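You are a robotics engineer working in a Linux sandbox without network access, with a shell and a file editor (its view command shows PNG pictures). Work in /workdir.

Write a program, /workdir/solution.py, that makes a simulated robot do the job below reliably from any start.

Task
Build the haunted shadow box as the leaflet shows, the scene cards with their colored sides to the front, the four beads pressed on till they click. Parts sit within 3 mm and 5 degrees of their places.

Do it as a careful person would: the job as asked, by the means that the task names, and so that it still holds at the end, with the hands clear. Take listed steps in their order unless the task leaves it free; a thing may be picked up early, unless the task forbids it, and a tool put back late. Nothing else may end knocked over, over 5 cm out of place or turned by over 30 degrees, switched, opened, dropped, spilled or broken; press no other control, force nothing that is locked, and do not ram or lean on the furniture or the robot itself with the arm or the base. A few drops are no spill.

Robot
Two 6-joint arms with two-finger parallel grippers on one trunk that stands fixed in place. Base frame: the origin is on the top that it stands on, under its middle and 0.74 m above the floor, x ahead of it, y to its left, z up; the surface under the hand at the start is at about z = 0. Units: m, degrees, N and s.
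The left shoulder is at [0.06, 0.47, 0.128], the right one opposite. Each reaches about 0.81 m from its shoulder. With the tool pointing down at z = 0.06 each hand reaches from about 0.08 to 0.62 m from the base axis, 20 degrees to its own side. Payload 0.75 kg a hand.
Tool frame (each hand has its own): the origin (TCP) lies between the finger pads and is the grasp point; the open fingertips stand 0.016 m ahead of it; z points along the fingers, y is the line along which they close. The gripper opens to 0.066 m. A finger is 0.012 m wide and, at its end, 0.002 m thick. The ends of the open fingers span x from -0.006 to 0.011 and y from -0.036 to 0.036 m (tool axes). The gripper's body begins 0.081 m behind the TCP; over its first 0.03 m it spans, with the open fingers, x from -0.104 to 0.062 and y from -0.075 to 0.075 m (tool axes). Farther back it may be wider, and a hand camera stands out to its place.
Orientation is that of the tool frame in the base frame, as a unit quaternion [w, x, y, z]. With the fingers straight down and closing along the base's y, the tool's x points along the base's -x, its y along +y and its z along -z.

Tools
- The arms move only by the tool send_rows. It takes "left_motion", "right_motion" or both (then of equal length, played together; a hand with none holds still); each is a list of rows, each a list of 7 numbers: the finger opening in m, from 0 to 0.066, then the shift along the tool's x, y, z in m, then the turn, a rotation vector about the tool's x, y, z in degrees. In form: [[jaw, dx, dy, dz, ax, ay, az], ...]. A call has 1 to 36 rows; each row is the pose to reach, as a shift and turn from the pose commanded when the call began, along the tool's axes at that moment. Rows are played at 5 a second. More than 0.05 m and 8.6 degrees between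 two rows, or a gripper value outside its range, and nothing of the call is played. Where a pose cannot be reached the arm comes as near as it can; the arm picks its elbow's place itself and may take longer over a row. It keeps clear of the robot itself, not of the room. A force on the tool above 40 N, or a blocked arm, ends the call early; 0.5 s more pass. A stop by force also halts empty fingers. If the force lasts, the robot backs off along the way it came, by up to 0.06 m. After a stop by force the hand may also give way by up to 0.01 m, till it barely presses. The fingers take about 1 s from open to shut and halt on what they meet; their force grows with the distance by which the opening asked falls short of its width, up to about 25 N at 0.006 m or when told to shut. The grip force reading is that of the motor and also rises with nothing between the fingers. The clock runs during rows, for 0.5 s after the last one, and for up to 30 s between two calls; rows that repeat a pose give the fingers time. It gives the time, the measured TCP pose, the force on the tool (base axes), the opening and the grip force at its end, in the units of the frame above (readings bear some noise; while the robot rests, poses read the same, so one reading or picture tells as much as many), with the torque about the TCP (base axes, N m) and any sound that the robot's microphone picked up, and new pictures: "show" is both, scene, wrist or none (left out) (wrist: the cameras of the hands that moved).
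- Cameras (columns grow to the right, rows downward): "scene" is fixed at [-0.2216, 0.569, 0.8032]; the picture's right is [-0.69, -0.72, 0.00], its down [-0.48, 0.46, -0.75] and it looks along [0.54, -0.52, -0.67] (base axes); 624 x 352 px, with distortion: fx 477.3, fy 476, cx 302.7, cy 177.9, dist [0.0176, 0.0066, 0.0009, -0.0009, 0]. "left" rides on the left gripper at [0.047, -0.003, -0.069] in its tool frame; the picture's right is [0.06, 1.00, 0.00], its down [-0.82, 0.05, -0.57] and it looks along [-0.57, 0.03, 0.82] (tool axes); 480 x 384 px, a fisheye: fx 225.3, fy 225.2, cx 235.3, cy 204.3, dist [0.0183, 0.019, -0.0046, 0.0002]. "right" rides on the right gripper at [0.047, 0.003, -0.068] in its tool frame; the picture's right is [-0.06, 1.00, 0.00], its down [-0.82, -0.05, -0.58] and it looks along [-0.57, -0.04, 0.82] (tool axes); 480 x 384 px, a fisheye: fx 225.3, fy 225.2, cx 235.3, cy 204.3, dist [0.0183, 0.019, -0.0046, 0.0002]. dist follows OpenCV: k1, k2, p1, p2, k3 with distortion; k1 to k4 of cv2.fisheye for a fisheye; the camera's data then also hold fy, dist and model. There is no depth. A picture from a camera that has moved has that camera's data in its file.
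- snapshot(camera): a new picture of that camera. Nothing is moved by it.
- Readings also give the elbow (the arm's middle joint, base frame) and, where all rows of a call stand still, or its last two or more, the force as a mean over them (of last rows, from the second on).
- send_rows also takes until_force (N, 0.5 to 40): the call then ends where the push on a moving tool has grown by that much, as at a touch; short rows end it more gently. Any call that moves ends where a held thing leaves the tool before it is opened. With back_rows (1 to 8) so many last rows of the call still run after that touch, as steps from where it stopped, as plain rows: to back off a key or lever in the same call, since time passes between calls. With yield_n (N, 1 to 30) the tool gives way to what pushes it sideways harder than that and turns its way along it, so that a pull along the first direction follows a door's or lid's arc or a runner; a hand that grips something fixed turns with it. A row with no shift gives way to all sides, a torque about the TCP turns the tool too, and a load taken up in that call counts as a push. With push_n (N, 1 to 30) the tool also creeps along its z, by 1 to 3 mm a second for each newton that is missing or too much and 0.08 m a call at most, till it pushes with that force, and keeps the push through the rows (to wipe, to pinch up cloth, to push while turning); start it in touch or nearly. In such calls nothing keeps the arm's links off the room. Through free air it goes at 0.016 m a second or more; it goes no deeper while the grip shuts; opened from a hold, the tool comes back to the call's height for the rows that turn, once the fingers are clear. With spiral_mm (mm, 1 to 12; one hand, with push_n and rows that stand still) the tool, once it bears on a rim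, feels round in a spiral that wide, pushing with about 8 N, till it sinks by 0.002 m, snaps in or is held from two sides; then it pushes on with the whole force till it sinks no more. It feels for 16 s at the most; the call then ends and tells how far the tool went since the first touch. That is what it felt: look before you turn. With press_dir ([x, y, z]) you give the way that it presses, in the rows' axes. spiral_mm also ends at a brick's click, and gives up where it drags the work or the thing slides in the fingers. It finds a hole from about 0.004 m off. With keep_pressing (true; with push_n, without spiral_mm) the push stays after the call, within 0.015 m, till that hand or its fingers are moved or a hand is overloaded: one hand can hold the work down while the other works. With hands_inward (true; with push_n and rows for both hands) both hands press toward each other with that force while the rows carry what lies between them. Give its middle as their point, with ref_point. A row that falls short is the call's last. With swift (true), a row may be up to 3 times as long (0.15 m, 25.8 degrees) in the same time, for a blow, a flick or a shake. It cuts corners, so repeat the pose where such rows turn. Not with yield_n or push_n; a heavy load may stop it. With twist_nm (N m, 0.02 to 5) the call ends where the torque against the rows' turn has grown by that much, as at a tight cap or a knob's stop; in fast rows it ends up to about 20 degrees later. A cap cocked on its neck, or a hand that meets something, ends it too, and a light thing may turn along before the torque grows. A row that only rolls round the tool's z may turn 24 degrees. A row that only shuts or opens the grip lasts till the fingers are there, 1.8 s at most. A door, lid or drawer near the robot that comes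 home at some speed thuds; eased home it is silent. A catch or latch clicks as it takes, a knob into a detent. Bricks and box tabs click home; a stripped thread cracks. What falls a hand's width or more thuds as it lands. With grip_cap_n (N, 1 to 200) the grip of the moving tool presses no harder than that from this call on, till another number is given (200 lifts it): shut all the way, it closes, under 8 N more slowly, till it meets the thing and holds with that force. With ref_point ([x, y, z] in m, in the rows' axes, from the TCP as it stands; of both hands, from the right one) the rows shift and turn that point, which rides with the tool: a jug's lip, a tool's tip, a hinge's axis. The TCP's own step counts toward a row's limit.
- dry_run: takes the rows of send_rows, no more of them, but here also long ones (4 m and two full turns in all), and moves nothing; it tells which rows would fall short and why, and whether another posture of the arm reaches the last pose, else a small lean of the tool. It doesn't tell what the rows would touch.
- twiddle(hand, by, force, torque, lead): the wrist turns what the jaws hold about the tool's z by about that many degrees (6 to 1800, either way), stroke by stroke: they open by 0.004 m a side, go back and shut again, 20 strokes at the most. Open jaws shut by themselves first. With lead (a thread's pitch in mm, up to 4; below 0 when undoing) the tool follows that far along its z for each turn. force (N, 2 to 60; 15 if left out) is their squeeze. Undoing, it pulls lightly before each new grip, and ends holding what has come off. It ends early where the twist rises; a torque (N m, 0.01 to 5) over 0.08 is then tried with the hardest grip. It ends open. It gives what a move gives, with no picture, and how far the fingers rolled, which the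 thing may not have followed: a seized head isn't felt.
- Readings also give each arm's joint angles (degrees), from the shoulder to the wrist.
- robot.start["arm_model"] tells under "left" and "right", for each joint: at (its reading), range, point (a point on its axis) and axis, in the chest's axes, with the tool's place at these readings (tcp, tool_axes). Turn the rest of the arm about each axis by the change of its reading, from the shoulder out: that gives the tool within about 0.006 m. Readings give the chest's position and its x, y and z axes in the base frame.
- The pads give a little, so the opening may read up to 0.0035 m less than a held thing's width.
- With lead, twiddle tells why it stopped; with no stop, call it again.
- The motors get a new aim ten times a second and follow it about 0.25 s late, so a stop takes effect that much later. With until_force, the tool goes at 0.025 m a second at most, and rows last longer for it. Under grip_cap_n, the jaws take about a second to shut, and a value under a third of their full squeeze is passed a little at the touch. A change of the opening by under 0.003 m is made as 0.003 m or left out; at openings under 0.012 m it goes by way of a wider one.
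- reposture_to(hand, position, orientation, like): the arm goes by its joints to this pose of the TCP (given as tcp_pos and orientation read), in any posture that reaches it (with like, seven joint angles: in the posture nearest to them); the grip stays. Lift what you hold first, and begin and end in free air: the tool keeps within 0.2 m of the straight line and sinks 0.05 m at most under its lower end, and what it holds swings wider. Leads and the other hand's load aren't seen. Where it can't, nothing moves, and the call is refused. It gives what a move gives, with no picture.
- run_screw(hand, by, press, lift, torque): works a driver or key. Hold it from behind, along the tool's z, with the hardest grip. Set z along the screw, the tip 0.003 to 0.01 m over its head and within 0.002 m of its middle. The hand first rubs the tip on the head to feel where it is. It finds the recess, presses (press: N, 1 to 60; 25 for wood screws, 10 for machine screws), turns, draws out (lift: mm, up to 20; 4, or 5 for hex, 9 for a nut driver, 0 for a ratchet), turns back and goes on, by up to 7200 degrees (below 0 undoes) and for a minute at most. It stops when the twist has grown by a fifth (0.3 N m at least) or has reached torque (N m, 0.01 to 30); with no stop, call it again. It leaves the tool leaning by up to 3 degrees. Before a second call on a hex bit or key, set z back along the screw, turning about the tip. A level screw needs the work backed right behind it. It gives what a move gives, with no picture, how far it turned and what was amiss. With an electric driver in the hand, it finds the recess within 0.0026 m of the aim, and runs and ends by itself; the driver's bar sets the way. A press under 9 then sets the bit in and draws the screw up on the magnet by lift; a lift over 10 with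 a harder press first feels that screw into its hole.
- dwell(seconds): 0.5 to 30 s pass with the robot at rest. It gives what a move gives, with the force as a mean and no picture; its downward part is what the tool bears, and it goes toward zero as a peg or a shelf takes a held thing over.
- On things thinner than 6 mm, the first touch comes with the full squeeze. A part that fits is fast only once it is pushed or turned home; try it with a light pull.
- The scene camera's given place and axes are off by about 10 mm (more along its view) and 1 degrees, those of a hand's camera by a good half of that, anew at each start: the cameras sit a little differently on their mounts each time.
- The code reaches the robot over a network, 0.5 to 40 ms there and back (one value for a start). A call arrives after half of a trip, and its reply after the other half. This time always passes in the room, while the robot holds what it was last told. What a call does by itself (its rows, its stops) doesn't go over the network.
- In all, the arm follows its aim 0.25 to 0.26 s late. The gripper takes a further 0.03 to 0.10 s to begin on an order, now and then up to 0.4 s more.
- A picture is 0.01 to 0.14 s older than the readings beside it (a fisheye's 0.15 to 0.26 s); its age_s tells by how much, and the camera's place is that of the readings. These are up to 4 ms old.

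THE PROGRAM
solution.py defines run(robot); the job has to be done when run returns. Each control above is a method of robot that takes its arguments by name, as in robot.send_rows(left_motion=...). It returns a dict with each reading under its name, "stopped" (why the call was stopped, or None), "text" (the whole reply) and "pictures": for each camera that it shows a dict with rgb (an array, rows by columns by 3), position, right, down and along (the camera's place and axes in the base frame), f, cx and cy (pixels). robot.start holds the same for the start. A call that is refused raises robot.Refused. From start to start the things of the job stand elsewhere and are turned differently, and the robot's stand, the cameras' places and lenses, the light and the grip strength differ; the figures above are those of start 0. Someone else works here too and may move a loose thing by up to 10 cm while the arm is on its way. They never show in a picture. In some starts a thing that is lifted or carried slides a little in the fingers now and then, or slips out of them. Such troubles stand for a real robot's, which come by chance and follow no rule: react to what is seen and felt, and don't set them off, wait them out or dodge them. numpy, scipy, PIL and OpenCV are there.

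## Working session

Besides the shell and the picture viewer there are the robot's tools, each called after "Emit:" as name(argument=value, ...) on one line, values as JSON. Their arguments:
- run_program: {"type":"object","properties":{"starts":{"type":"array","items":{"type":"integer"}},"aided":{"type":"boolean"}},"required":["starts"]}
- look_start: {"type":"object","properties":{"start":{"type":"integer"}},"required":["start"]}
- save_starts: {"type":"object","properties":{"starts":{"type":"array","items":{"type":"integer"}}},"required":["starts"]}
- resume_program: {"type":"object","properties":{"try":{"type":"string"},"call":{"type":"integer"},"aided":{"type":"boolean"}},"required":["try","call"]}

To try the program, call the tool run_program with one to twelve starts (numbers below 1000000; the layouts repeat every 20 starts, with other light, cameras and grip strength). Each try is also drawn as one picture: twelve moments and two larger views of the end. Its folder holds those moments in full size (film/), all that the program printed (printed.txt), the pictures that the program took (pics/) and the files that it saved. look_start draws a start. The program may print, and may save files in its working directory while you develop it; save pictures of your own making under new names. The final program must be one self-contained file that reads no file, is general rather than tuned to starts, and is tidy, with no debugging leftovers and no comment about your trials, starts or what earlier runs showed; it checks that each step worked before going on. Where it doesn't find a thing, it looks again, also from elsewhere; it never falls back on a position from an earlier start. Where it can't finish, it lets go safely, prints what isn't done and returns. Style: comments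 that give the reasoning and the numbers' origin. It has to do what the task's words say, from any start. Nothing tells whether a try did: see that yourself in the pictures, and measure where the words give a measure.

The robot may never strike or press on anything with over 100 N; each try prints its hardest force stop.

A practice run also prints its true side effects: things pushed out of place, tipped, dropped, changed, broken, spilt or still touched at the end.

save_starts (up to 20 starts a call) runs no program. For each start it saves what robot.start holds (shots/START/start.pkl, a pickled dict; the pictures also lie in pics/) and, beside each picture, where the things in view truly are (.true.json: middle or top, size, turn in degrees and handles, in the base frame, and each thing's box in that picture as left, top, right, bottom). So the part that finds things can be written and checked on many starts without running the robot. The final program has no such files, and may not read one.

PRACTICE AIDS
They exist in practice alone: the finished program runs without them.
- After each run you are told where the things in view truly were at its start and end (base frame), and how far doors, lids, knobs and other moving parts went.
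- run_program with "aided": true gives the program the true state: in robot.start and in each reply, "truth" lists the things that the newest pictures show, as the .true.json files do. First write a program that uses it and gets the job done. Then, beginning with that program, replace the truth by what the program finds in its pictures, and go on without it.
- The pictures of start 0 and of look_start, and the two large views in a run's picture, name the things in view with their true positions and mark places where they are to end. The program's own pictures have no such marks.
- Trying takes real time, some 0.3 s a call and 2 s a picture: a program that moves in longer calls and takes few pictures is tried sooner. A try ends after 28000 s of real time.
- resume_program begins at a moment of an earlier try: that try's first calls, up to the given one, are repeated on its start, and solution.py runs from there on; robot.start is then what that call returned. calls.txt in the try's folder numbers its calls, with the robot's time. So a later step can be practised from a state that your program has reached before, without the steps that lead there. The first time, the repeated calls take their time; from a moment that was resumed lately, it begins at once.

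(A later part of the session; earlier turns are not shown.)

Emit:
run_program(starts=[68,69,70,71,72,73,74,75,76,77,78,79])

```text
start 68: the program ran to its end; ended at 1205 s after 701 calls; force stops 0; side effects: none; picture: runs/032_start68/film.png
truly, at the start (base frame, m): shadow box base middle [0.329, -0.036, 0.073], turned -84.0 degrees; grooved wall middle [0.261, 0.33, 0.067], turned -90.0 degrees; grooved wall middle [0.385, 0.33, 0.067], turned -90.0 degrees; white scene card middle [0.371, 0.195, 0.059], turned -90.0 degrees; green scene card middle [0.231, 0.195, 0.059], turned -90.0 degrees; black scene card middle [0.415, 0.195, 0.059], turned -90.0 degrees; purple scene card middle [0.323, 0.195, 0.059], turned -90.0 degrees; blue scene card middle [0.277, 0.195, 0.059], turned -90.0 degrees; battery candle middle [0.333, -0.413, 0.041], turned -94.0 degrees; battery candle middle [0.401, -0.418, 0.041], turned -94.0 degrees; shadow box roof middle [0.369, -0.279, 0.032], turned -94.0 degrees; ghost figure middle [0.267, -0.333, 0.032], turned -94.0 degrees; pumpkin figure middle [0.276, -0.207, 0.03], turned -94.0 degrees; cat figure middle [0.271, -0.27, 0.034], turned -94.0 degrees; bat figure middle [0.262, -0.401, 0.027], turned -94.0 degrees; cap bead middle [0.224, -0.213, 0.028], turned 86.0 degrees
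truly, at the end (base frame, m): shadow box base middle [0.329, -0.036, 0.073], turned -84.0 degrees; grooved wall middle [0.338, -0.116, 0.07], turned 96.0 degrees; grooved wall middle [0.32, 0.043, 0.07], turned -84.0 degrees; white scene card middle [0.29, -0.04, 0.076], turned -84.0 degrees; green scene card middle [0.309, -0.038, 0.076], turned -84.0 degrees; black scene card middle [0.329, -0.036, 0.076], turned -84.0 degrees; purple scene card middle [0.349, -0.034, 0.076], turned -84.0 degrees; blue scene card middle [0.369, -0.032, 0.076], turned -84.0 degrees; battery candle middle [0.403, 0.003, 0.03], turned 176.0 degrees; battery candle middle [0.41, -0.061, 0.03], turned -54.0 degrees; shadow box roof middle [0.329, -0.036, 0.146], turned -84.0 degrees; ghost figure middle [0.239, 0.006, 0.035], turned -84.0 degrees; pumpkin figure middle [0.245, -0.045, 0.033], turned -83.0 degrees; cat figure middle [0.25, -0.097, 0.037], turned -84.0 degrees; bat figure middle [0.329, -0.036, 0.166], turned -84.0 degrees; cap bead middle [0.38, 0.05, 0.146], turned -167.0 degrees
ghost: the ghost has slid in the fingers
ghost: the ghost is not seen in the fingers
The shadow box is built.

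start 69: the program ran to its end; ended at 1106 s after 647 calls; force stops 0; side effects: none; picture: runs/032_start69/film.png
truly, at the start (base frame, m): shadow box base middle [0.353, -0.037, 0.073], turned -90.0 degrees; grooved wall middle [0.268, 0.34, 0.067], turned -93.0 degrees; grooved wall middle [0.392, 0.333, 0.067], turned -93.0 degrees; white scene card middle [0.371, 0.199, 0.059], turned -93.0 degrees; green scene card middle [0.231, 0.206, 0.059], turned -93.0 degrees; black scene card middle [0.415, 0.197, 0.059], turned -93.0 degrees; purple scene card middle [0.323, 0.202, 0.059], turned -93.0 degrees; blue scene card middle [0.277, 0.204, 0.059], turned -93.0 degrees; battery candle middle [0.34, -0.42, 0.041], turned -96.0 degrees; battery candle middle [0.408, -0.426, 0.041], turned -96.0 degrees; shadow box roof middle [0.379, -0.287, 0.032], turned -96.0 degrees; ghost figure middle [0.276, -0.338, 0.032], turned -96.0 degrees; pumpkin figure middle [0.288, -0.213, 0.03], turned -96.0 degrees; cat figure middle [0.282, -0.275, 0.034], turned -96.0 degrees; bat figure middle [0.269, -0.406, 0.027], turned -96.0 degrees; cap bead middle [0.236, -0.217, 0.028], turned 84.0 degrees
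truly, at the end (base frame, m): shadow box base middle [0.29, -0.026, 0.073], turned -89.0 degrees; grooved wall middle [0.292, -0.106, 0.07], turned 91.0 degrees; grooved wall middle [0.288, 0.054, 0.07], turned -89.0 degrees; white scene card middle [0.25, -0.027, 0.076], turned -89.0 degrees; green scene card middle [0.27, -0.025, 0.076], turned -88.0 degrees; black scene card middle [0.29, -0.026, 0.076], turned -88.0 degrees; purple scene card middle [0.31, -0.026, 0.076], turned -88.0 degrees; blue scene card middle [0.329, -0.024, 0.076], turned -88.0 degrees; battery candle middle [0.367, 0.007, 0.03], turned 71.0 degrees; battery candle middle [0.369, -0.056, 0.03], turned -58.0 degrees; shadow box roof middle [0.289, -0.025, 0.146], turned -88.0 degrees; ghost figure middle [0.203, 0.023, 0.035], turned -89.0 degrees; pumpkin figure middle [0.205, -0.028, 0.033], turned -88.0 degrees; cat figure middle [0.206, -0.08, 0.037], turned -88.0 degrees; bat figure middle [0.289, -0.025, 0.166], turned -88.0 degrees; cap bead middle [0.348, 0.055, 0.146], turned -9.0 degrees
candle: the base has moved
candle: the base has moved
The shadow box is built.

start 70: the program ran to its end; ended at 1036 s after 614 calls; force stops 0; side effects: none; picture: runs/032_start70/film.png
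truly, at the start (base frame, m): shadow box base middle [0.332, -0.037, 0.073], turned -79.0 degrees; grooved wall middle [0.262, 0.343, 0.067], turned -92.0 degrees; grooved wall middle [0.386, 0.339, 0.067], turned -92.0 degrees; white scene card middle [0.368, 0.204, 0.059], turned -92.0 degrees; green scene card middle [0.228, 0.209, 0.059], turned -92.0 degrees; black scene card middle [0.412, 0.203, 0.059], turned -92.0 degrees; purple scene card middle [0.32, 0.206, 0.059], turned -92.0 degrees; blue scene card middle [0.274, 0.207, 0.059], turned -92.0 degrees; battery candle middle [0.355, -0.427, 0.041], turned -88.0 degrees; battery candle middle [0.423, -0.424, 0.041], turned -88.0 degrees; shadow box roof middle [0.376, -0.29, 0.032], turned -88.0 degrees; ghost figure middle [0.28, -0.354, 0.032], turned -88.0 degrees; pumpkin figure middle [0.276, -0.228, 0.03], turned -88.0 degrees; cat figure middle [0.278, -0.291, 0.034], turned -88.0 degrees; bat figure middle [0.282, -0.422, 0.027], turned -88.0 degrees; cap bead middle [0.225, -0.239, 0.028], turned 92.0 degrees
truly, at the end (base frame, m): shadow box base middle [0.332, -0.037, 0.073], turned -79.0 degrees; grooved wall middle [0.348, -0.115, 0.07], turned 102.0 degrees; grooved wall middle [0.317, 0.042, 0.07], turned -79.0 degrees; white scene card middle [0.293, -0.044, 0.076], turned -79.0 degrees; green scene card middle [0.312, -0.041, 0.076], turned -79.0 degrees; black scene card middle [0.332, -0.037, 0.076], turned -79.0 degrees; purple scene card middle [0.352, -0.032, 0.076], turned -79.0 degrees; blue scene card middle [0.371, -0.029, 0.076], turned -79.0 degrees; battery candle middle [0.416, -0.053, 0.03], turned -48.0 degrees; shadow box roof middle [0.332, -0.036, 0.146],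 turned -79.0 degrees; ghost figure middle [0.239, -0.002, 0.035], turned -78.0 degrees; pumpkin figure middle [0.248, -0.053, 0.033], turned -78.0 degrees; cat figure middle [0.259, -0.104, 0.037], turned -79.0 degrees; bat figure middle [0.332, -0.035, 0.166], turned -79.0 degrees; cap bead middle [0.375, 0.054, 0.146], turned -179.0 degrees; cap bead middle [0.406, -0.103, 0.146], turned -120.0 degrees
The shadow box is built.

start 71: the program ran to its end; ended at 1126 s after 646 calls; force stops 0; side effects: none; picture: runs/032_start71/film.png
truly, at the start (base frame, m): shadow box base middle [0.315, -0.038, 0.073], turned -81.0 degrees; grooved wall middle [0.271, 0.334, 0.067], turned -96.0 degrees; grooved wall middle [0.395, 0.322, 0.067], turned -96.0 degrees; white scene card middle [0.367, 0.189, 0.059], turned -96.0 degrees; green scene card middle [0.228, 0.203, 0.059], turned -96.0 degrees; black scene card middle [0.411, 0.185, 0.059], turned -96.0 degrees; purple scene card middle [0.32, 0.194, 0.059], turned -96.0 degrees; blue scene card middle [0.274, 0.198, 0.059], turned -96.0 degrees; battery candle middle [0.333, -0.43, 0.041], turned -99.0 degrees; battery candle middle [0.4, -0.441, 0.041], turned -99.0 degrees; shadow box roof middle [0.379, -0.3, 0.032], turned -99.0 degrees; ghost figure middle [0.273, -0.345, 0.032], turned -99.0 degrees; pumpkin figure middle [0.293, -0.22, 0.03], turned -99.0 degrees; cat figure middle [0.283, -0.283, 0.034], turned -99.0 degrees; bat figure middle [0.263, -0.412, 0.027], turned -99.0 degrees; cap bead middle [0.241, -0.221, 0.028], turned 81.0 degrees
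truly, at the end (base frame, m): shadow box base middle [0.315, -0.038, 0.073], turned -81.0 degrees; grooved wall middle [0.327, -0.117, 0.07], turned 98.0 degrees; grooved wall middle [0.304, 0.041, 0.07], turned -82.0 degrees; white scene card middle [0.275, -0.044, 0.076], turned -82.0 degrees; blue scene card middle [0.355, -0.032, 0.076], turned -82.0 degrees; battery candle middle [0.388, 0.004, 0.03], turned 178.0 degrees; battery candle middle [0.397, -0.058, 0.03], turned -52.0 degrees; shadow box roof middle [0.315, -0.038, 0.146], turned -81.0 degrees; ghost figure middle [0.224, 0.001, 0.035], turned -81.0 degrees; pumpkin figure middle [0.231, -0.05, 0.033], turned -81.0 degrees; cat figure middle [0.239, -0.102, 0.037], turned -81.0 degrees; bat figure middle [0.316, -0.038, 0.166], turned -81.0 degrees; cap bead middle [0.363, 0.05, 0.146], turned -160.0 degrees; cap bead middle [0.386, -0.108, 0.146], turned -63.0 degrees; cap bead middle [0.244, 0.032, 0.146], turned -22.0 degrees; cap bead middle [0.268, -0.126, 0.146], turned -122.0 degrees
ghost: the ghost is not seen in the fingers
The shadow box is built.

start 72: the program ran to its end; ended at 1042 s after 619 calls; force stops 0; side effects: none; picture: runs/032_start72/film.png
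truly, at the start (base frame, m): shadow box base middle [0.343, -0.045, 0.073], turned -102.0 degrees; grooved wall middle [0.311, 0.33, 0.067], turned -90.0 degrees; grooved wall middle [0.435, 0.33, 0.067], turned -90.0 degrees; white scene card middle [0.421, 0.195, 0.059], turned -90.0 degrees; green scene card middle [0.281, 0.195, 0.059], turned -90.0 degrees; black scene card middle [0.465, 0.195, 0.059], turned -90.0 degrees; purple scene card middle [0.373, 0.195, 0.059], turned -90.0 degrees; blue scene card middle [0.327, 0.195, 0.059], turned -90.0 degrees; battery candle middle [0.398, -0.427, 0.041], turned -90.0 degrees; battery candle middle [0.466, -0.427, 0.041], turned -90.0 degrees; shadow box roof middle [0.424, -0.291, 0.032], turned -90.0 degrees; ghost figure middle [0.326, -0.352, 0.032], turned -90.0 degrees; pumpkin figure middle [0.326, -0.226, 0.03], turned -90.0 degrees; cat figure middle [0.326, -0.289, 0.034], turned -90.0 degrees; bat figure middle [0.326, -0.42, 0.027], turned -90.0 degrees; cap bead middle [0.275, -0.235, 0.028], turned 90.0 degrees
truly, at the end (base frame, m): shadow box base middle [0.343, -0.045, 0.073], turned -102.0 degrees; grooved wall middle [0.327, -0.123, 0.07], turned 78.0 degrees; grooved wall middle [0.359, 0.034, 0.07], turned -102.0 degrees; white scene card middle [0.304, -0.036, 0.076], turned -102.0 degrees; green scene card middle [0.324, -0.04, 0.076], turned -102.0 degrees; black scene card middle [0.343, -0.045, 0.076], turned -102.0 degrees; purple scene card middle [0.362, -0.049, 0.076], turned -102.0 degrees; blue scene card middle [0.382, -0.054, 0.076], turned -102.0 degrees; battery candle middle [0.426, -0.031, 0.03], turned 158.0 degrees; battery candle middle [0.413, -0.093, 0.03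], turned 11.0 degrees; shadow box roof middle [0.343, -0.044, 0.146], turned -102.0 degrees; ghost figure middle [0.271, 0.023, 0.035], turned -101.0 degrees; pumpkin figure middle [0.26, -0.028, 0.033], turned -101.0 degrees; cat figure middle [0.249, -0.079, 0.037], turned -102.0 degrees; bat figure middle [0.343, -0.044, 0.166], turned -102.0 degrees; cap bead middle [0.418, 0.021, 0.146], turned -179.0 degrees
candle: the candle is not where it was
ghost: the ghost is not seen in the fingers
The shadow box is built.

start 73: the program ran to its end; ended at 1163 s after 664 calls; force stops 0; side effects: none; picture: runs/032_start73/film.png
truly, at the start (base frame, m): shadow box base middle [0.287, -0.034, 0.073], turned -93.0 degrees; grooved wall middle [0.267, 0.339, 0.067], turned -91.0 degrees; grooved wall middle [0.391, 0.338, 0.067], turned -91.0 degrees; white scene card middle [0.376, 0.203, 0.059], turned -91.0 degrees; green scene card middle [0.236, 0.204, 0.059], turned -91.0 degrees; black scene card middle [0.42, 0.203, 0.059], turned -91.0 degrees; purple scene card middle [0.328, 0.203, 0.059], turned -91.0 degrees; blue scene card middle [0.282, 0.204, 0.059], turned -91.0 degrees; battery candle middle [0.332, -0.41, 0.041], turned -95.0 degrees; battery candle middle [0.399, -0.416, 0.041], turned -95.0 degrees; shadow box roof middle [0.37, -0.277, 0.032], turned -95.0 degrees; ghost figure middle [0.267, -0.329, 0.032], turned -95.0 degrees; pumpkin figure middle [0.278, -0.204, 0.03], turned -95.0 degrees; cat figure middle [0.272, -0.266, 0.034], turned -95.0 degrees; bat figure middle [0.261, -0.397, 0.027], turned -95.0 degrees; cap bead middle [0.226, -0.208, 0.028], turned 85.0 degrees
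truly, at the end (base frame, m): shadow box base middle [0.287, -0.034, 0.073], turned -93.0 degrees; grooved wall middle [0.282, -0.113, 0.07], turned 87.0 degrees; grooved wall middle [0.291, 0.046, 0.07], turned -93.0 degrees; white scene card middle [0.247, -0.032, 0.076], turned -93.0 degrees; green scene card middle [0.267, -0.033, 0.076], turned -93.0 degrees; black scene card middle [0.287, -0.033, 0.076], turned -93.0 degrees; purple scene card middle [0.307, -0.034, 0.076], turned -93.0 degrees; blue scene card middle [0.327, -0.035, 0.076], turned -93.0 degrees; battery candle middle [0.368, -0.006, 0.03], turned 176.0 degrees; battery candle middle [0.364, -0.07, 0.03], turned -62.0 degrees; shadow box roof middle [0.287, -0.033, 0.146], turned -93.0 degrees; ghost figure middle [0.205, 0.023, 0.035], turned -93.0 degrees; pumpkin figure middle [0.203, -0.029, 0.033], turned -93.0 degrees; cat figure middle [0.2, -0.08, 0.037], turned -93.0 degrees; bat figure middle [0.287, -0.033, 0.166], turned -93.0 degrees; cap bead middle [0.352, 0.043, 0.146], turned -33.0 degrees
bead: the bead is not where it was
The shadow box is built.

start 74: the program ran to its end; ended at 1022 s after 613 calls; force stops 0; side effects: none; picture: runs/032_start74/film.png
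truly, at the start (base frame, m): shadow box base middle [0.31, -0.041, 0.073], turned -77.0 degrees; grooved wall middle [0.261, 0.33, 0.067], turned -90.0 degrees; grooved wall middle [0.385, 0.33, 0.067], turned -90.0 degrees; white scene card middle [0.371, 0.195, 0.059], turned -90.0 degrees; green scene card middle [0.231, 0.195, 0.059], turned -90.0 degrees; black scene card middle [0.415, 0.195, 0.059], turned -90.0 degrees; purple scene card middle [0.323, 0.195, 0.059], turned -90.0 degrees; blue scene card middle [0.277, 0.195, 0.059], turned -90.0 degrees; battery candle middle [0.349, -0.441, 0.041], turned -91.0 degrees; battery candle middle [0.417, -0.442, 0.041], turned -91.0 degrees; shadow box roof middle [0.378, -0.306, 0.032], turned -91.0 degrees; ghost figure middle [0.279, -0.365, 0.032], turned -91.0 degrees; pumpkin figure middle [0.281, -0.239, 0.03], turned -91.0 degrees; cat figure middle [0.28, -0.302, 0.034], turned -91.0 degrees; bat figure middle [0.278, -0.433, 0.027], turned -91.0 degrees; cap bead middle [0.23, -0.247, 0.028], turned 89.0 degrees
truly, at the end (base frame, m): shadow box base middle [0.31, -0.041, 0.073], turned -77.0 degrees; grooved wall middle [0.328, -0.119, 0.07], turned 103.0 degrees; grooved wall middle [0.292, 0.037, 0.07], turned -77.0 degrees; white scene card middle [0.271, -0.05, 0.076], turned -77.0 degrees; green scene card middle [0.29, -0.045, 0.076], turned -77.0 degrees; black scene card middle [0.31, -0.04, 0.076], turned -77.0 degrees; purple scene card middle [0.329, -0.036, 0.076], turned -77.0 degrees; blue scene card middle [0.349, -0.033, 0.076], turned -77.0 degrees; battery candle middle [0.38, 0.009, 0.03], turned 143.0 degrees; battery candle middle [0.394, -0.053, 0.03], turned -37.0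 degrees; shadow box roof middle [0.31, -0.04, 0.146], turned -77.0 degrees; ghost figure middle [0.216, -0.009, 0.035], turned -77.0 degrees; pumpkin figure middle [0.227, -0.06, 0.033], turned -77.0 degrees; cat figure middle [0.239, -0.111, 0.037], turned -77.0 degrees; bat figure middle [0.31, -0.04, 0.166], turned -77.0 degrees; cap bead middle [0.351, 0.05, 0.146], turned -57.0 degrees
The shadow box is built.

start 75: the program ran to its end; ended at 1124 s after 646 calls; force stops 0; side effects: none; picture: runs/032_start75/film.png
truly, at the start (base frame, m): shadow box base middle [0.323, -0.019, 0.073], turned -88.0 degrees; grooved wall middle [0.261, 0.34, 0.067], turned -87.0 degrees; grooved wall middle [0.385, 0.345, 0.067], turned -87.0 degrees; white scene card middle [0.377, 0.21, 0.059], turned -87.0 degrees; green scene card middle [0.237, 0.204, 0.059], turned -87.0 degrees; black scene card middle [0.421, 0.212, 0.059], turned -87.0 degrees; purple scene card middle [0.329, 0.208, 0.059], turned -87.0 degrees; blue scene card middle [0.283, 0.206, 0.059], turned -87.0 degrees; battery candle middle [0.346, -0.422, 0.041], turned -91.0 degrees; battery candle middle [0.414, -0.423, 0.041], turned -91.0 degrees; shadow box roof middle [0.375, -0.286, 0.032], turned -91.0 degrees; ghost figure middle [0.276, -0.345, 0.032], turned -91.0 degrees; pumpkin figure middle [0.278, -0.219, 0.03], turned -91.0 degrees; cat figure middle [0.277, -0.282, 0.034], turned -91.0 degrees; bat figure middle [0.274, -0.413, 0.027], turned -91.0 degrees; cap bead middle [0.227, -0.227, 0.028], turned 89.0 degrees
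truly, at the end (base frame, m): shadow box base middle [0.323, -0.019, 0.073], turned -88.0 degrees; grooved wall middle [0.324, -0.098, 0.07], turned 92.0 degrees; grooved wall middle [0.32, 0.061, 0.07], turned -89.0 degrees; white scene card middle [0.282, -0.019, 0.076], turned -89.0 degrees; green scene card middle [0.302, -0.018, 0.076], turned -89.0 degrees; black scene card middle [0.322, -0.018, 0.076], turned -89.0 degrees; purple scene card middle [0.342, -0.017, 0.076], turned -88.0 degrees; blue scene card middle [0.362, -0.017, 0.076], turned -89.0 degrees; battery candle middle [0.401, 0.016, 0.03], turned 171.0 degrees; battery candle middle [0.402, -0.049, 0.03], turned -51.0 degrees; shadow box roof middle [0.323, -0.018, 0.146], turned -88.0 degrees; ghost figure middle [0.236, 0.031, 0.035], turned -88.0 degrees; pumpkin figure middle [0.238, -0.02, 0.033], turned -88.0 degrees; cat figure middle [0.239, -0.073, 0.037], turned -89.0 degrees; bat figure middle [0.323, -0.018, 0.166], turned -89.0 degrees; cap bead middle [0.381, 0.063, 0.146], turned -168.0 degrees
wall: the wall has slid in the fingers
ghost: the ghost is not seen in the fingers
The shadow box is built.

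start 76: the program ran to its end; ended at 1096 s after 647 calls; force stops 0; side effects: none; picture: runs/032_start76/film.png
truly, at the start (base frame, m): shadow box base middle [0.31, -0.041, 0.073], turned -89.0 degrees; grooved wall middle [0.261, 0.33, 0.067], turned -90.0 degrees; grooved wall middle [0.385, 0.33, 0.067], turned -90.0 degrees; white scene card middle [0.371, 0.195, 0.059], turned -90.0 degrees; green scene card middle [0.231, 0.195, 0.059], turned -90.0 degrees; black scene card middle [0.415, 0.195, 0.059], turned -90.0 degrees; purple scene card middle [0.323, 0.195, 0.059], turned -90.0 degrees; blue scene card middle [0.277, 0.195, 0.059], turned -90.0 degrees; battery candle middle [0.328, -0.393, 0.041], turned -90.0 degrees; battery candle middle [0.396, -0.393, 0.041], turned -90.0 degrees; shadow box roof middle [0.354, -0.257, 0.032], turned -90.0 degrees; ghost figure middle [0.256, -0.318, 0.032], turned -90.0 degrees; pumpkin figure middle [0.257, -0.192, 0.03], turned -90.0 degrees; cat figure middle [0.256, -0.255, 0.034], turned -90.0 degrees; bat figure middle [0.256, -0.386, 0.027], turned -90.0 degrees; cap bead middle [0.206, -0.2, 0.028], turned 90.0 degrees
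truly, at the end (base frame, m): shadow box base middle [0.31, -0.041, 0.073], turned -89.0 degrees; grooved wall middle [0.311, -0.121, 0.07], turned 91.0 degrees; grooved wall middle [0.309, 0.04, 0.07], turned -89.0 degrees; white scene card middle [0.27, -0.041, 0.076], turned -89.0 degrees; green scene card middle [0.29, -0.04, 0.076], turned -89.0 degrees; black scene card middle [0.31, -0.041, 0.076], turned -89.0 degrees; purple scene card middle [0.329, -0.04, 0.076], turned -89.0 degrees; battery candle middle [0.389, -0.007, 0.03], turned 171.0 degrees; battery candle middle [0.388, -0.073, 0.03], turned -59.0 degrees; shadow box roof middle [0.309, -0.041, 0.146], turned -89.0 degrees; ghost figure middle [0.224, 0.01, 0.035], turned -90.0 degrees; pumpkin figure middle [0.225, -0.042, 0.033], turned -89.0 degrees; cat figure middle [0.225, -0.094, 0.037], turned -89.0 degrees; bat figure middle [0.309, -0.041, 0.166], turned -89.0 degrees; cap bead middle [0.369, 0.04, 0.146], turned 171.0 degrees; cap bead middle [0.371, -0.12, 0.146], turned -150.0 degrees
black card: the black card has slid in the fingers
ghost: the ghost is not seen in the fingers
The shadow box is built.

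start 77: the program ran to its end; ended at 1154 s after 669 calls; force stops 0; side effects: none; picture: runs/032_start77/film.png
truly, at the start (base frame, m): shadow box base middle [0.333, -0.021, 0.073], turned -84.0 degrees; grooved wall middle [0.261, 0.33, 0.067], turned -90.0 degrees; grooved wall middle [0.385, 0.33, 0.067], turned -90.0 degrees; white scene card middle [0.371, 0.195, 0.059], turned -90.0 degrees; green scene card middle [0.231, 0.195, 0.059], turned -90.0 degrees; black scene card middle [0.415, 0.195, 0.059], turned -90.0 degrees; purple scene card middle [0.323, 0.195, 0.059], turned -90.0 degrees; blue scene card middle [0.277, 0.195, 0.059], turned -90.0 degrees; battery candle middle [0.343, -0.407, 0.041], turned -94.0 degrees; battery candle middle [0.411, -0.412, 0.041], turned -94.0 degrees; shadow box roof middle [0.38, -0.274, 0.032], turned -94.0 degrees; ghost figure middle [0.277, -0.327, 0.032], turned -94.0 degrees; pumpkin figure middle [0.287, -0.202, 0.03], turned -94.0 degrees; cat figure middle [0.282, -0.264, 0.034], turned -94.0 degrees; bat figure middle [0.272, -0.395, 0.027], turned -94.0 degrees; cap bead middle [0.235, -0.207, 0.028], turned 86.0 degrees
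truly, at the end (base frame, m): shadow box base middle [0.333, -0.021, 0.073], turned -84.0 degrees; grooved wall middle [0.341, -0.101, 0.07], turned 96.0 degrees; grooved wall middle [0.325, 0.058, 0.07], turned -84.0 degrees; white scene card middle [0.293, -0.025, 0.076], turned -84.0 degrees; green scene card middle [0.313, -0.024, 0.076], turned -84.0 degrees; black scene card middle [0.333, -0.022, 0.076], turned -84.0 degrees; purple scene card middle [0.353, -0.019, 0.076], turned -84.0 degrees; blue scene card middle [0.373, -0.017, 0.076], turned -84.0 degrees; battery candle middle [0.409, 0.019, 0.03], turned 75.0 degrees; battery candle middle [0.415, -0.046, 0.03], turned -55.0 degrees; shadow box roof middle [0.333, -0.021, 0.146], turned -84.0 degrees; ghost figure middle [0.243, 0.021, 0.035], turned -84.0 degrees; pumpkin figure middle [0.249, -0.03, 0.033], turned -84.0 degrees; cat figure middle [0.254, -0.082, 0.037], turned -85.0 degrees; bat figure middle [0.334, -0.02, 0.166], turned -84.0 degrees; cap bead middle [0.385, 0.064, 0.146], turned -4.0 degrees
ghost: the ghost is not seen in the fingers
The shadow box is built.

start 78: the program ran to its end; ended at 1101 s after 661 calls; force stops 0; side effects: none; picture: runs/032_start78/film.png
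truly, at the start (base frame, m): shadow box base middle [0.37, -0.064, 0.073], turned -86.0 degrees; grooved wall middle [0.31, 0.333, 0.067], turned -87.0 degrees; grooved wall middle [0.434, 0.339, 0.067], turned -87.0 degrees; white scene card middle [0.427, 0.203, 0.059], turned -87.0 degrees; green scene card middle [0.287, 0.196, 0.059], turned -87.0 degrees; black scene card middle [0.471, 0.206, 0.059], turned -87.0 degrees; purple scene card middle [0.379, 0.201, 0.059], turned -87.0 degrees; blue scene card middle [0.333, 0.199, 0.059], turned -87.0 degrees; battery candle middle [0.405, -0.428, 0.041], turned -86.0 degrees; battery candle middle [0.473, -0.424, 0.041], turned -86.0 degrees; shadow box roof middle [0.422, -0.291, 0.032], turned -86.0 degrees; ghost figure middle [0.328, -0.358, 0.032], turned -86.0 degrees; pumpkin figure middle [0.321, -0.232, 0.03], turned -86.0 degrees; cat figure middle [0.325, -0.295, 0.034], turned -86.0 degrees; bat figure middle [0.333, -0.426, 0.027], turned -86.0 degrees; cap bead middle [0.27, -0.244, 0.028], turned 94.0 degrees
truly, at the end (base frame, m): shadow box base middle [0.37, -0.064, 0.073], turned -86.0 degrees; grooved wall middle [0.376, -0.144, 0.07], turned 94.0 degrees; grooved wall middle [0.364, 0.016, 0.07], turned -86.0 degrees; white scene card middle [0.33, -0.067, 0.076], turned -85.0 degrees; green scene card middle [0.35, -0.066, 0.076], turned -86.0 degrees; black scene card middle [0.37, -0.063, 0.076], turned -86.0 degrees; purple scene card middle [0.39, -0.062, 0.076], turned -85.0 degrees; blue scene card middle [0.41, -0.062, 0.076], turned -86.0 degrees; battery candle middle [0.447, -0.025, 0.03], turned 174.0 degrees; battery candle middle [0.45, -0.091, 0.03], turned 52.0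 degrees; shadow box roof middle [0.37, -0.064, 0.146], turned -85.0 degrees; ghost figure middle [0.281, -0.019, 0.035], turned -85.0 degrees; pumpkin figure middle [0.285, -0.07, 0.033], turned -85.0 degrees; cat figure middle [0.289, -0.122, 0.037], turned -86.0 degrees; bat figure middle [0.37, -0.064, 0.166], turned -85.0 degrees; cap bead middle [0.423, 0.021, 0.146], turned 173.0 degrees
The shadow box is built.

start 79: the program ran to its end; ended at 1186 s after 687 calls; force stops 0; side effects: none; picture: runs/032_start79/film.png
truly, at the start (base frame, m): shadow box base middle [0.297, -0.06, 0.073], turned -88.0 degrees; grooved wall middle [0.261, 0.33, 0.067], turned -90.0 degrees; grooved wall middle [0.385, 0.33, 0.067], turned -90.0 degrees; white scene card middle [0.371, 0.195, 0.059], turned -90.0 degrees; green scene card middle [0.231, 0.195, 0.059], turned -90.0 degrees; black scene card middle [0.415, 0.195, 0.059], turned -90.0 degrees; purple scene card middle [0.323, 0.195, 0.059], turned -90.0 degrees; blue scene card middle [0.277, 0.195, 0.059], turned -90.0 degrees; battery candle middle [0.35, -0.419, 0.041], turned -85.0 degrees; battery candle middle [0.417, -0.414, 0.041], turned -85.0 degrees; shadow box roof middle [0.365, -0.281, 0.032], turned -85.0 degrees; ghost figure middle [0.272, -0.35, 0.032], turned -85.0 degrees; pumpkin figure middle [0.262, -0.225, 0.03], turned -85.0 degrees; cat figure middle [0.267, -0.287, 0.034], turned -85.0 degrees; bat figure middle [0.277, -0.418, 0.027], turned -85.0 degrees; cap bead middle [0.212, -0.238, 0.028], turned 95.0 degrees
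truly, at the end (base frame, m): shadow box base middle [0.297, -0.06, 0.073], turned -88.0 degrees; grooved wall middle [0.3, -0.14, 0.07], turned 92.0 degrees; grooved wall middle [0.295, 0.02, 0.07], turned -89.0 degrees; white scene card middle [0.257, -0.06, 0.076], turned -88.0 degrees; green scene card middle [0.277, -0.061, 0.076], turned -88.0 degrees; blue scene card middle [0.337, -0.06, 0.076], turned -88.0 degrees; battery candle middle [0.375, -0.026, 0.03], turned -128.0 degrees; battery candle middle [0.376, -0.091, 0.03], turned -48.0 degrees; shadow box roof middle [0.297, -0.06, 0.146], turned -88.0 degrees; ghost figure middle [0.211, -0.011, 0.035], turned -89.0 degrees; pumpkin figure middle [0.212, -0.062, 0.033], turned -88.0 degrees; cat figure middle [0.214, -0.115, 0.037], turned -88.0 degrees; bat figure middle [0.297, -0.06, 0.166], turned -88.0 degrees; cap bead middle [0.355, 0.022, 0.146], turned -109.0 degrees; cap bead middle [0.359, -0.138, 0.146], turned -109.0 degrees; cap bead middle [0.235, 0.018, 0.146], turned -69.0 degrees
candle: the candle is not where it was
The shadow box is built.
```

```bash
cd /workdir; ls runs/032_start68; ls runs/032_start68/film; tail -5 runs/032_start68/calls.txt | cut -c1-300; grep -c -i snap runs/032_start*/calls.txt
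```

```text
calls.txt
film
film.png
pics
printed.txt
solution.py
00_0s.png
01_43s.png
02_81s.png
03_135s.png
04_195s.png
05_278s.png
06_386s.png
07_545s.png
08_718s.png
09_884s.png
10_1035s.png
11_1205s.png
697 1196.4 s snapshot
698 1201.3 s send_rows
699 1204.5 s send_rows
700 1204.5 s snapshot
701 1204.5 s snapshot
runs/032_start68/calls.txt:212
runs/032_start69/calls.txt:195
runs/032_start70/calls.txt:186
runs/032_start71/calls.txt:199
runs/032_start72/calls.txt:189
runs/032_start73/calls.txt:200
runs/032_start74/calls.txt:187
runs/032_start75/calls.txt:200
runs/032_start76/calls.txt:204
runs/032_start77/calls.txt:203
runs/032_start78/calls.txt:192
runs/032_start79/calls.txt:207
```

View /workdir/runs/032_start71/film.png

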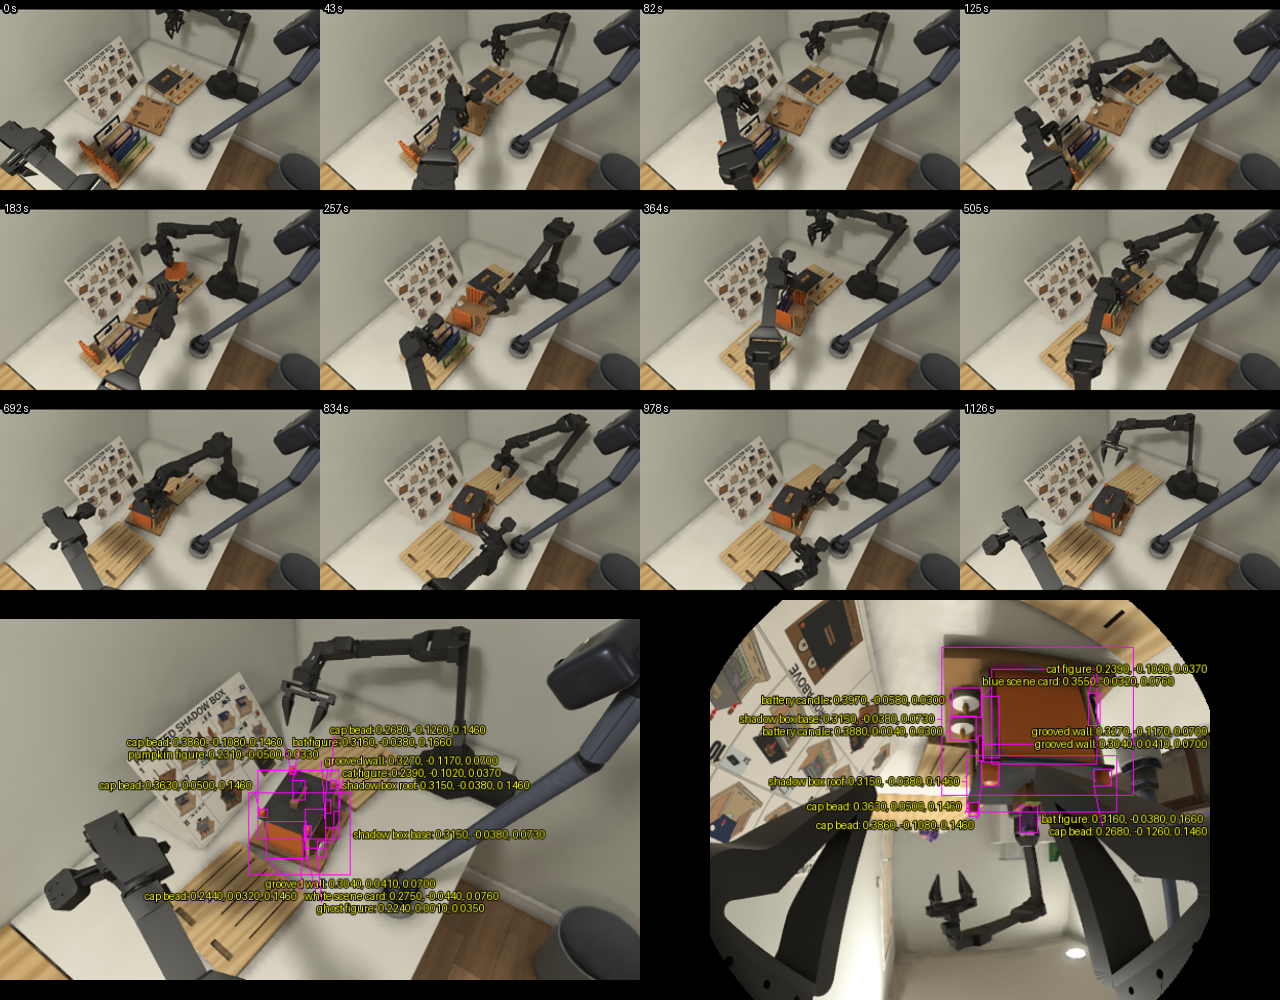

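```bash
cd /workdir; ls runs/032_start68/pics | tail -6; cat > dev/t_end.py <<'E'
import sys,glob,cv2,numpy as np
T=[]
for d in sorted(glob.glob(f'/workdir/runs/{sys.argv[1]}_start*'),key=lambda d:int(d.split('start')[1])):
    f=sorted(glob.glob(d+'/pics/*'+sys.argv[2]+'*.png'))[-1];im=cv2.imread(f)[::-1,::-1]
    im=cv2.resize(np.ascontiguousarray(im[150:384,110:390]),None,fx=1.35,fy=1.35,interpolation=cv2.INTER_CUBIC);im=(255*(im/255)**.7).astype(np.uint8)
    cv2.putText(im,d.split('start')[1],(5,20),0,.7,(0,255,255),2);T.append(im)
while len(T)%4: T.append(0*T[0])
cv2.imwrite('/workdir/v/a.png',np.vstack([np.hstack(T[i:i+4]) for i in range(0,len(T),4)]))
E
python3 dev/t_end.py 032 left
```

```text
755_right.json
755_right.png
758_left.json
758_left.png
759_right.json
759_right.png
```

View /workdir/v/a.png

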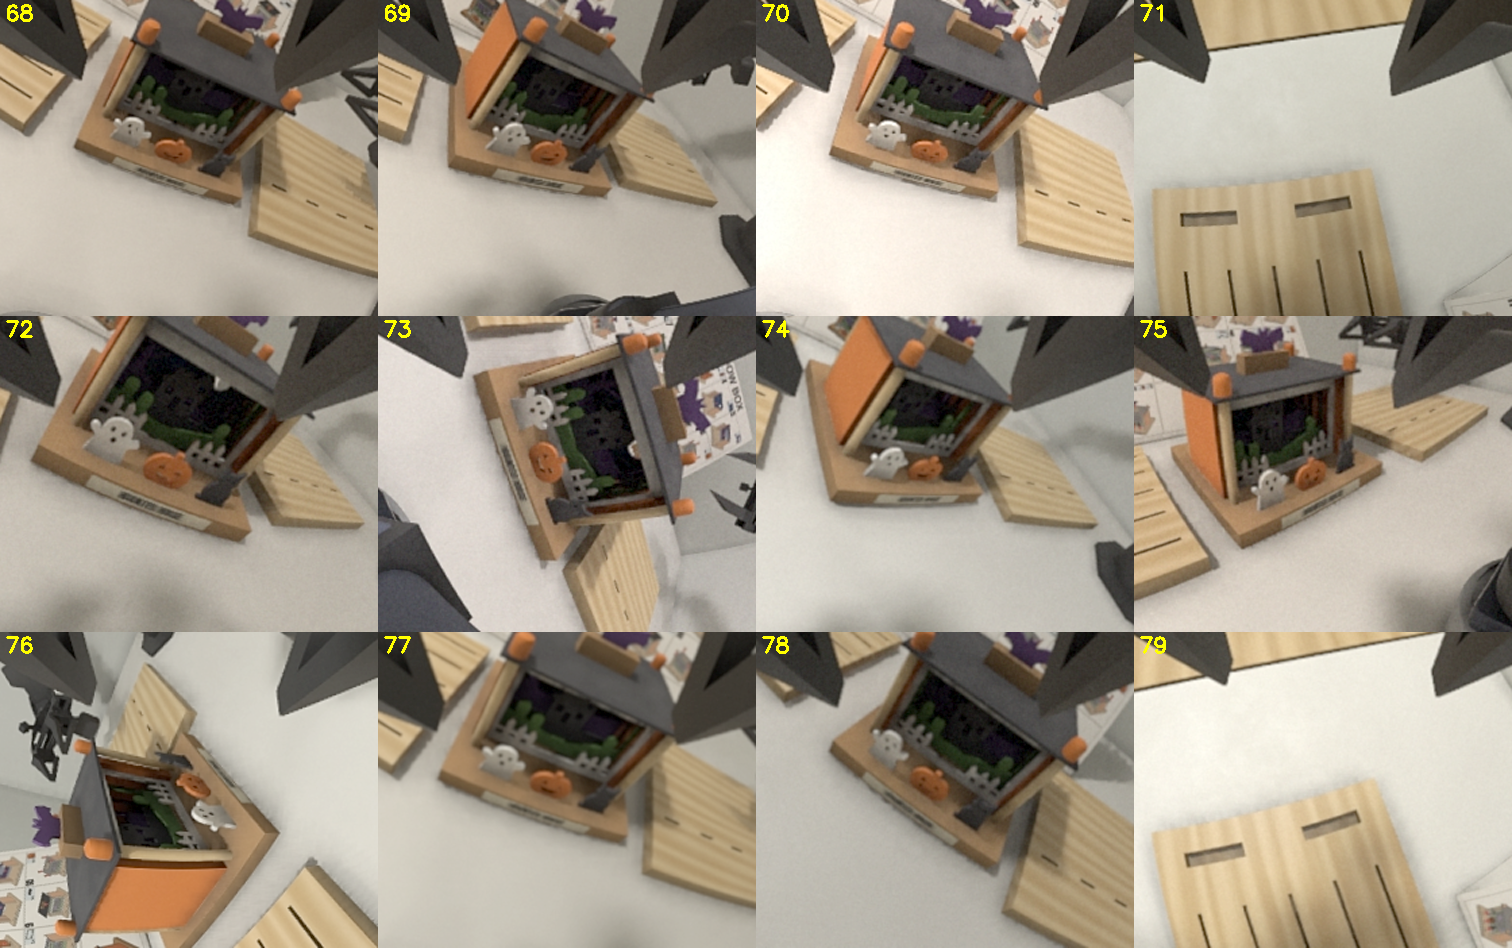

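```bash
cd /workdir; python3 - <<'E'
import glob,cv2,numpy as np
T=[]
for s in (71,79):
    F=sorted(glob.glob(f'runs/032_start{s}/pics/*.png'))
    for f in F[-26:-2:3]:
        im=cv2.imread(f)[::-1,::-1];im=(255*(im/255)**.7).astype(np.uint8).copy();im=cv2.resize(im,(384,307));cv2.putText(im,f'{s} '+f.split('/')[-1],(5,20),0,.6,(0,255,255),2);T.append(im)
cv2.imwrite('v/a.png',np.vstack([np.hstack(T[i:i+4]) for i in range(0,len(T),4)]))
E
for s in 58 60 66; do echo == $s; grep -n -B7 "not seen" runs/026_start$s/dbg.txt | grep -E "fit pics|not seen|slid|probe|seen|hover" | cut -c1-260; done
```

```text
== 58
941-hover [-0.06 -1.15 15.69 -0.51  0.03 -0.18]
943-probe [ 0.36  0.25  8.54 -0.27 -0.07 -0.16]
945-  [659] fit pics [180, 181] base:0.91/66 wall:0.89/44 roof:0.78/27 bead:1.00/15 bead:1.00/14 pumpkin:1.00/3 ghost:0.72/18
947:ghost: the ghost is not seen in the fingers
== 60
880-hover [-0.05  0.05 17.72 -0.09 -0.04 -0.05]
882-probe [-0.1  -0.13  8.56 -0.22  0.02 -0.08]
884-  [598] fit pics [183, 184] base:0.84/122 wall:1.00/1 wall:0.84/56 roof:0.93/27 bead:1.00/15 bead:1.00/14 pumpkin:1.00/18 ghost:0.63/49
886:ghost: the ghost is not seen in the fingers
== 66
849-probe [-0.22 -0.05 11.16  0.11  0.11  0.25]
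853-  [622] fit pics [194, 195] base:0.87/163 wall:1.00/2 wall:0.84/49 white card:0.43/7 roof:0.38/8 bead:1.00/12 pumpkin:0.91/11 ghost:0.74/31
855:ghost: the ghost is not seen in the fingers
872-hover [ 0.53 -0.45 17.54 -0.12  0.07 -0.07]
874-probe [ 0.15 -0.81  7.95 -0.15  0.11 -0.07]
876-  [641] fit pics [200, 201] base:0.80/178 candle:0.89/9 candle:1.00/1 wall:1.00/3 wall:0.94/49 white card:0.50/4 roof:0.92/38 bead:0.82/22 bead:0.89/28 bead:0.84/25 pumpkin:0.77/13 ghost:0.75/51
878:ghost: the ghost is not seen in the fingers
888-  [651] fit pics [204] base:0.97/69 roof:0.08/12 bead:0.90/29 pumpkin:1.00/24
891-  [654] fit pics [205] base:0.85/93 candle:0.90/10 candle:1.00/2 wall:1.00/34 roof:0.89/27 bead:1.00/5 bead:0.79/24 bead:0.81/16
893-  [657] fit pics [206, 207] base:0.97/124 wall:1.00/48 roof:0.38/24 bead:1.00/14 bead:0.94/16 pumpkin:1.00/11 ghost:0.46/69
895:ghost: the ghost is not seen in the fingers
900-slid [-0.09 -0.12  0.53  1.86 -0.19  0.2 ]
904-  [667] fit pics [210, 211] base:0.88/178 candle:0.88/8 wall:0.88/8 wall:0.96/49 roof:0.90/10 bead:0.71/17 bead:1.00/16 pumpkin:1.00/14 ghost:0.57/72
906:ghost: the ghost is not seen in the fingers
```

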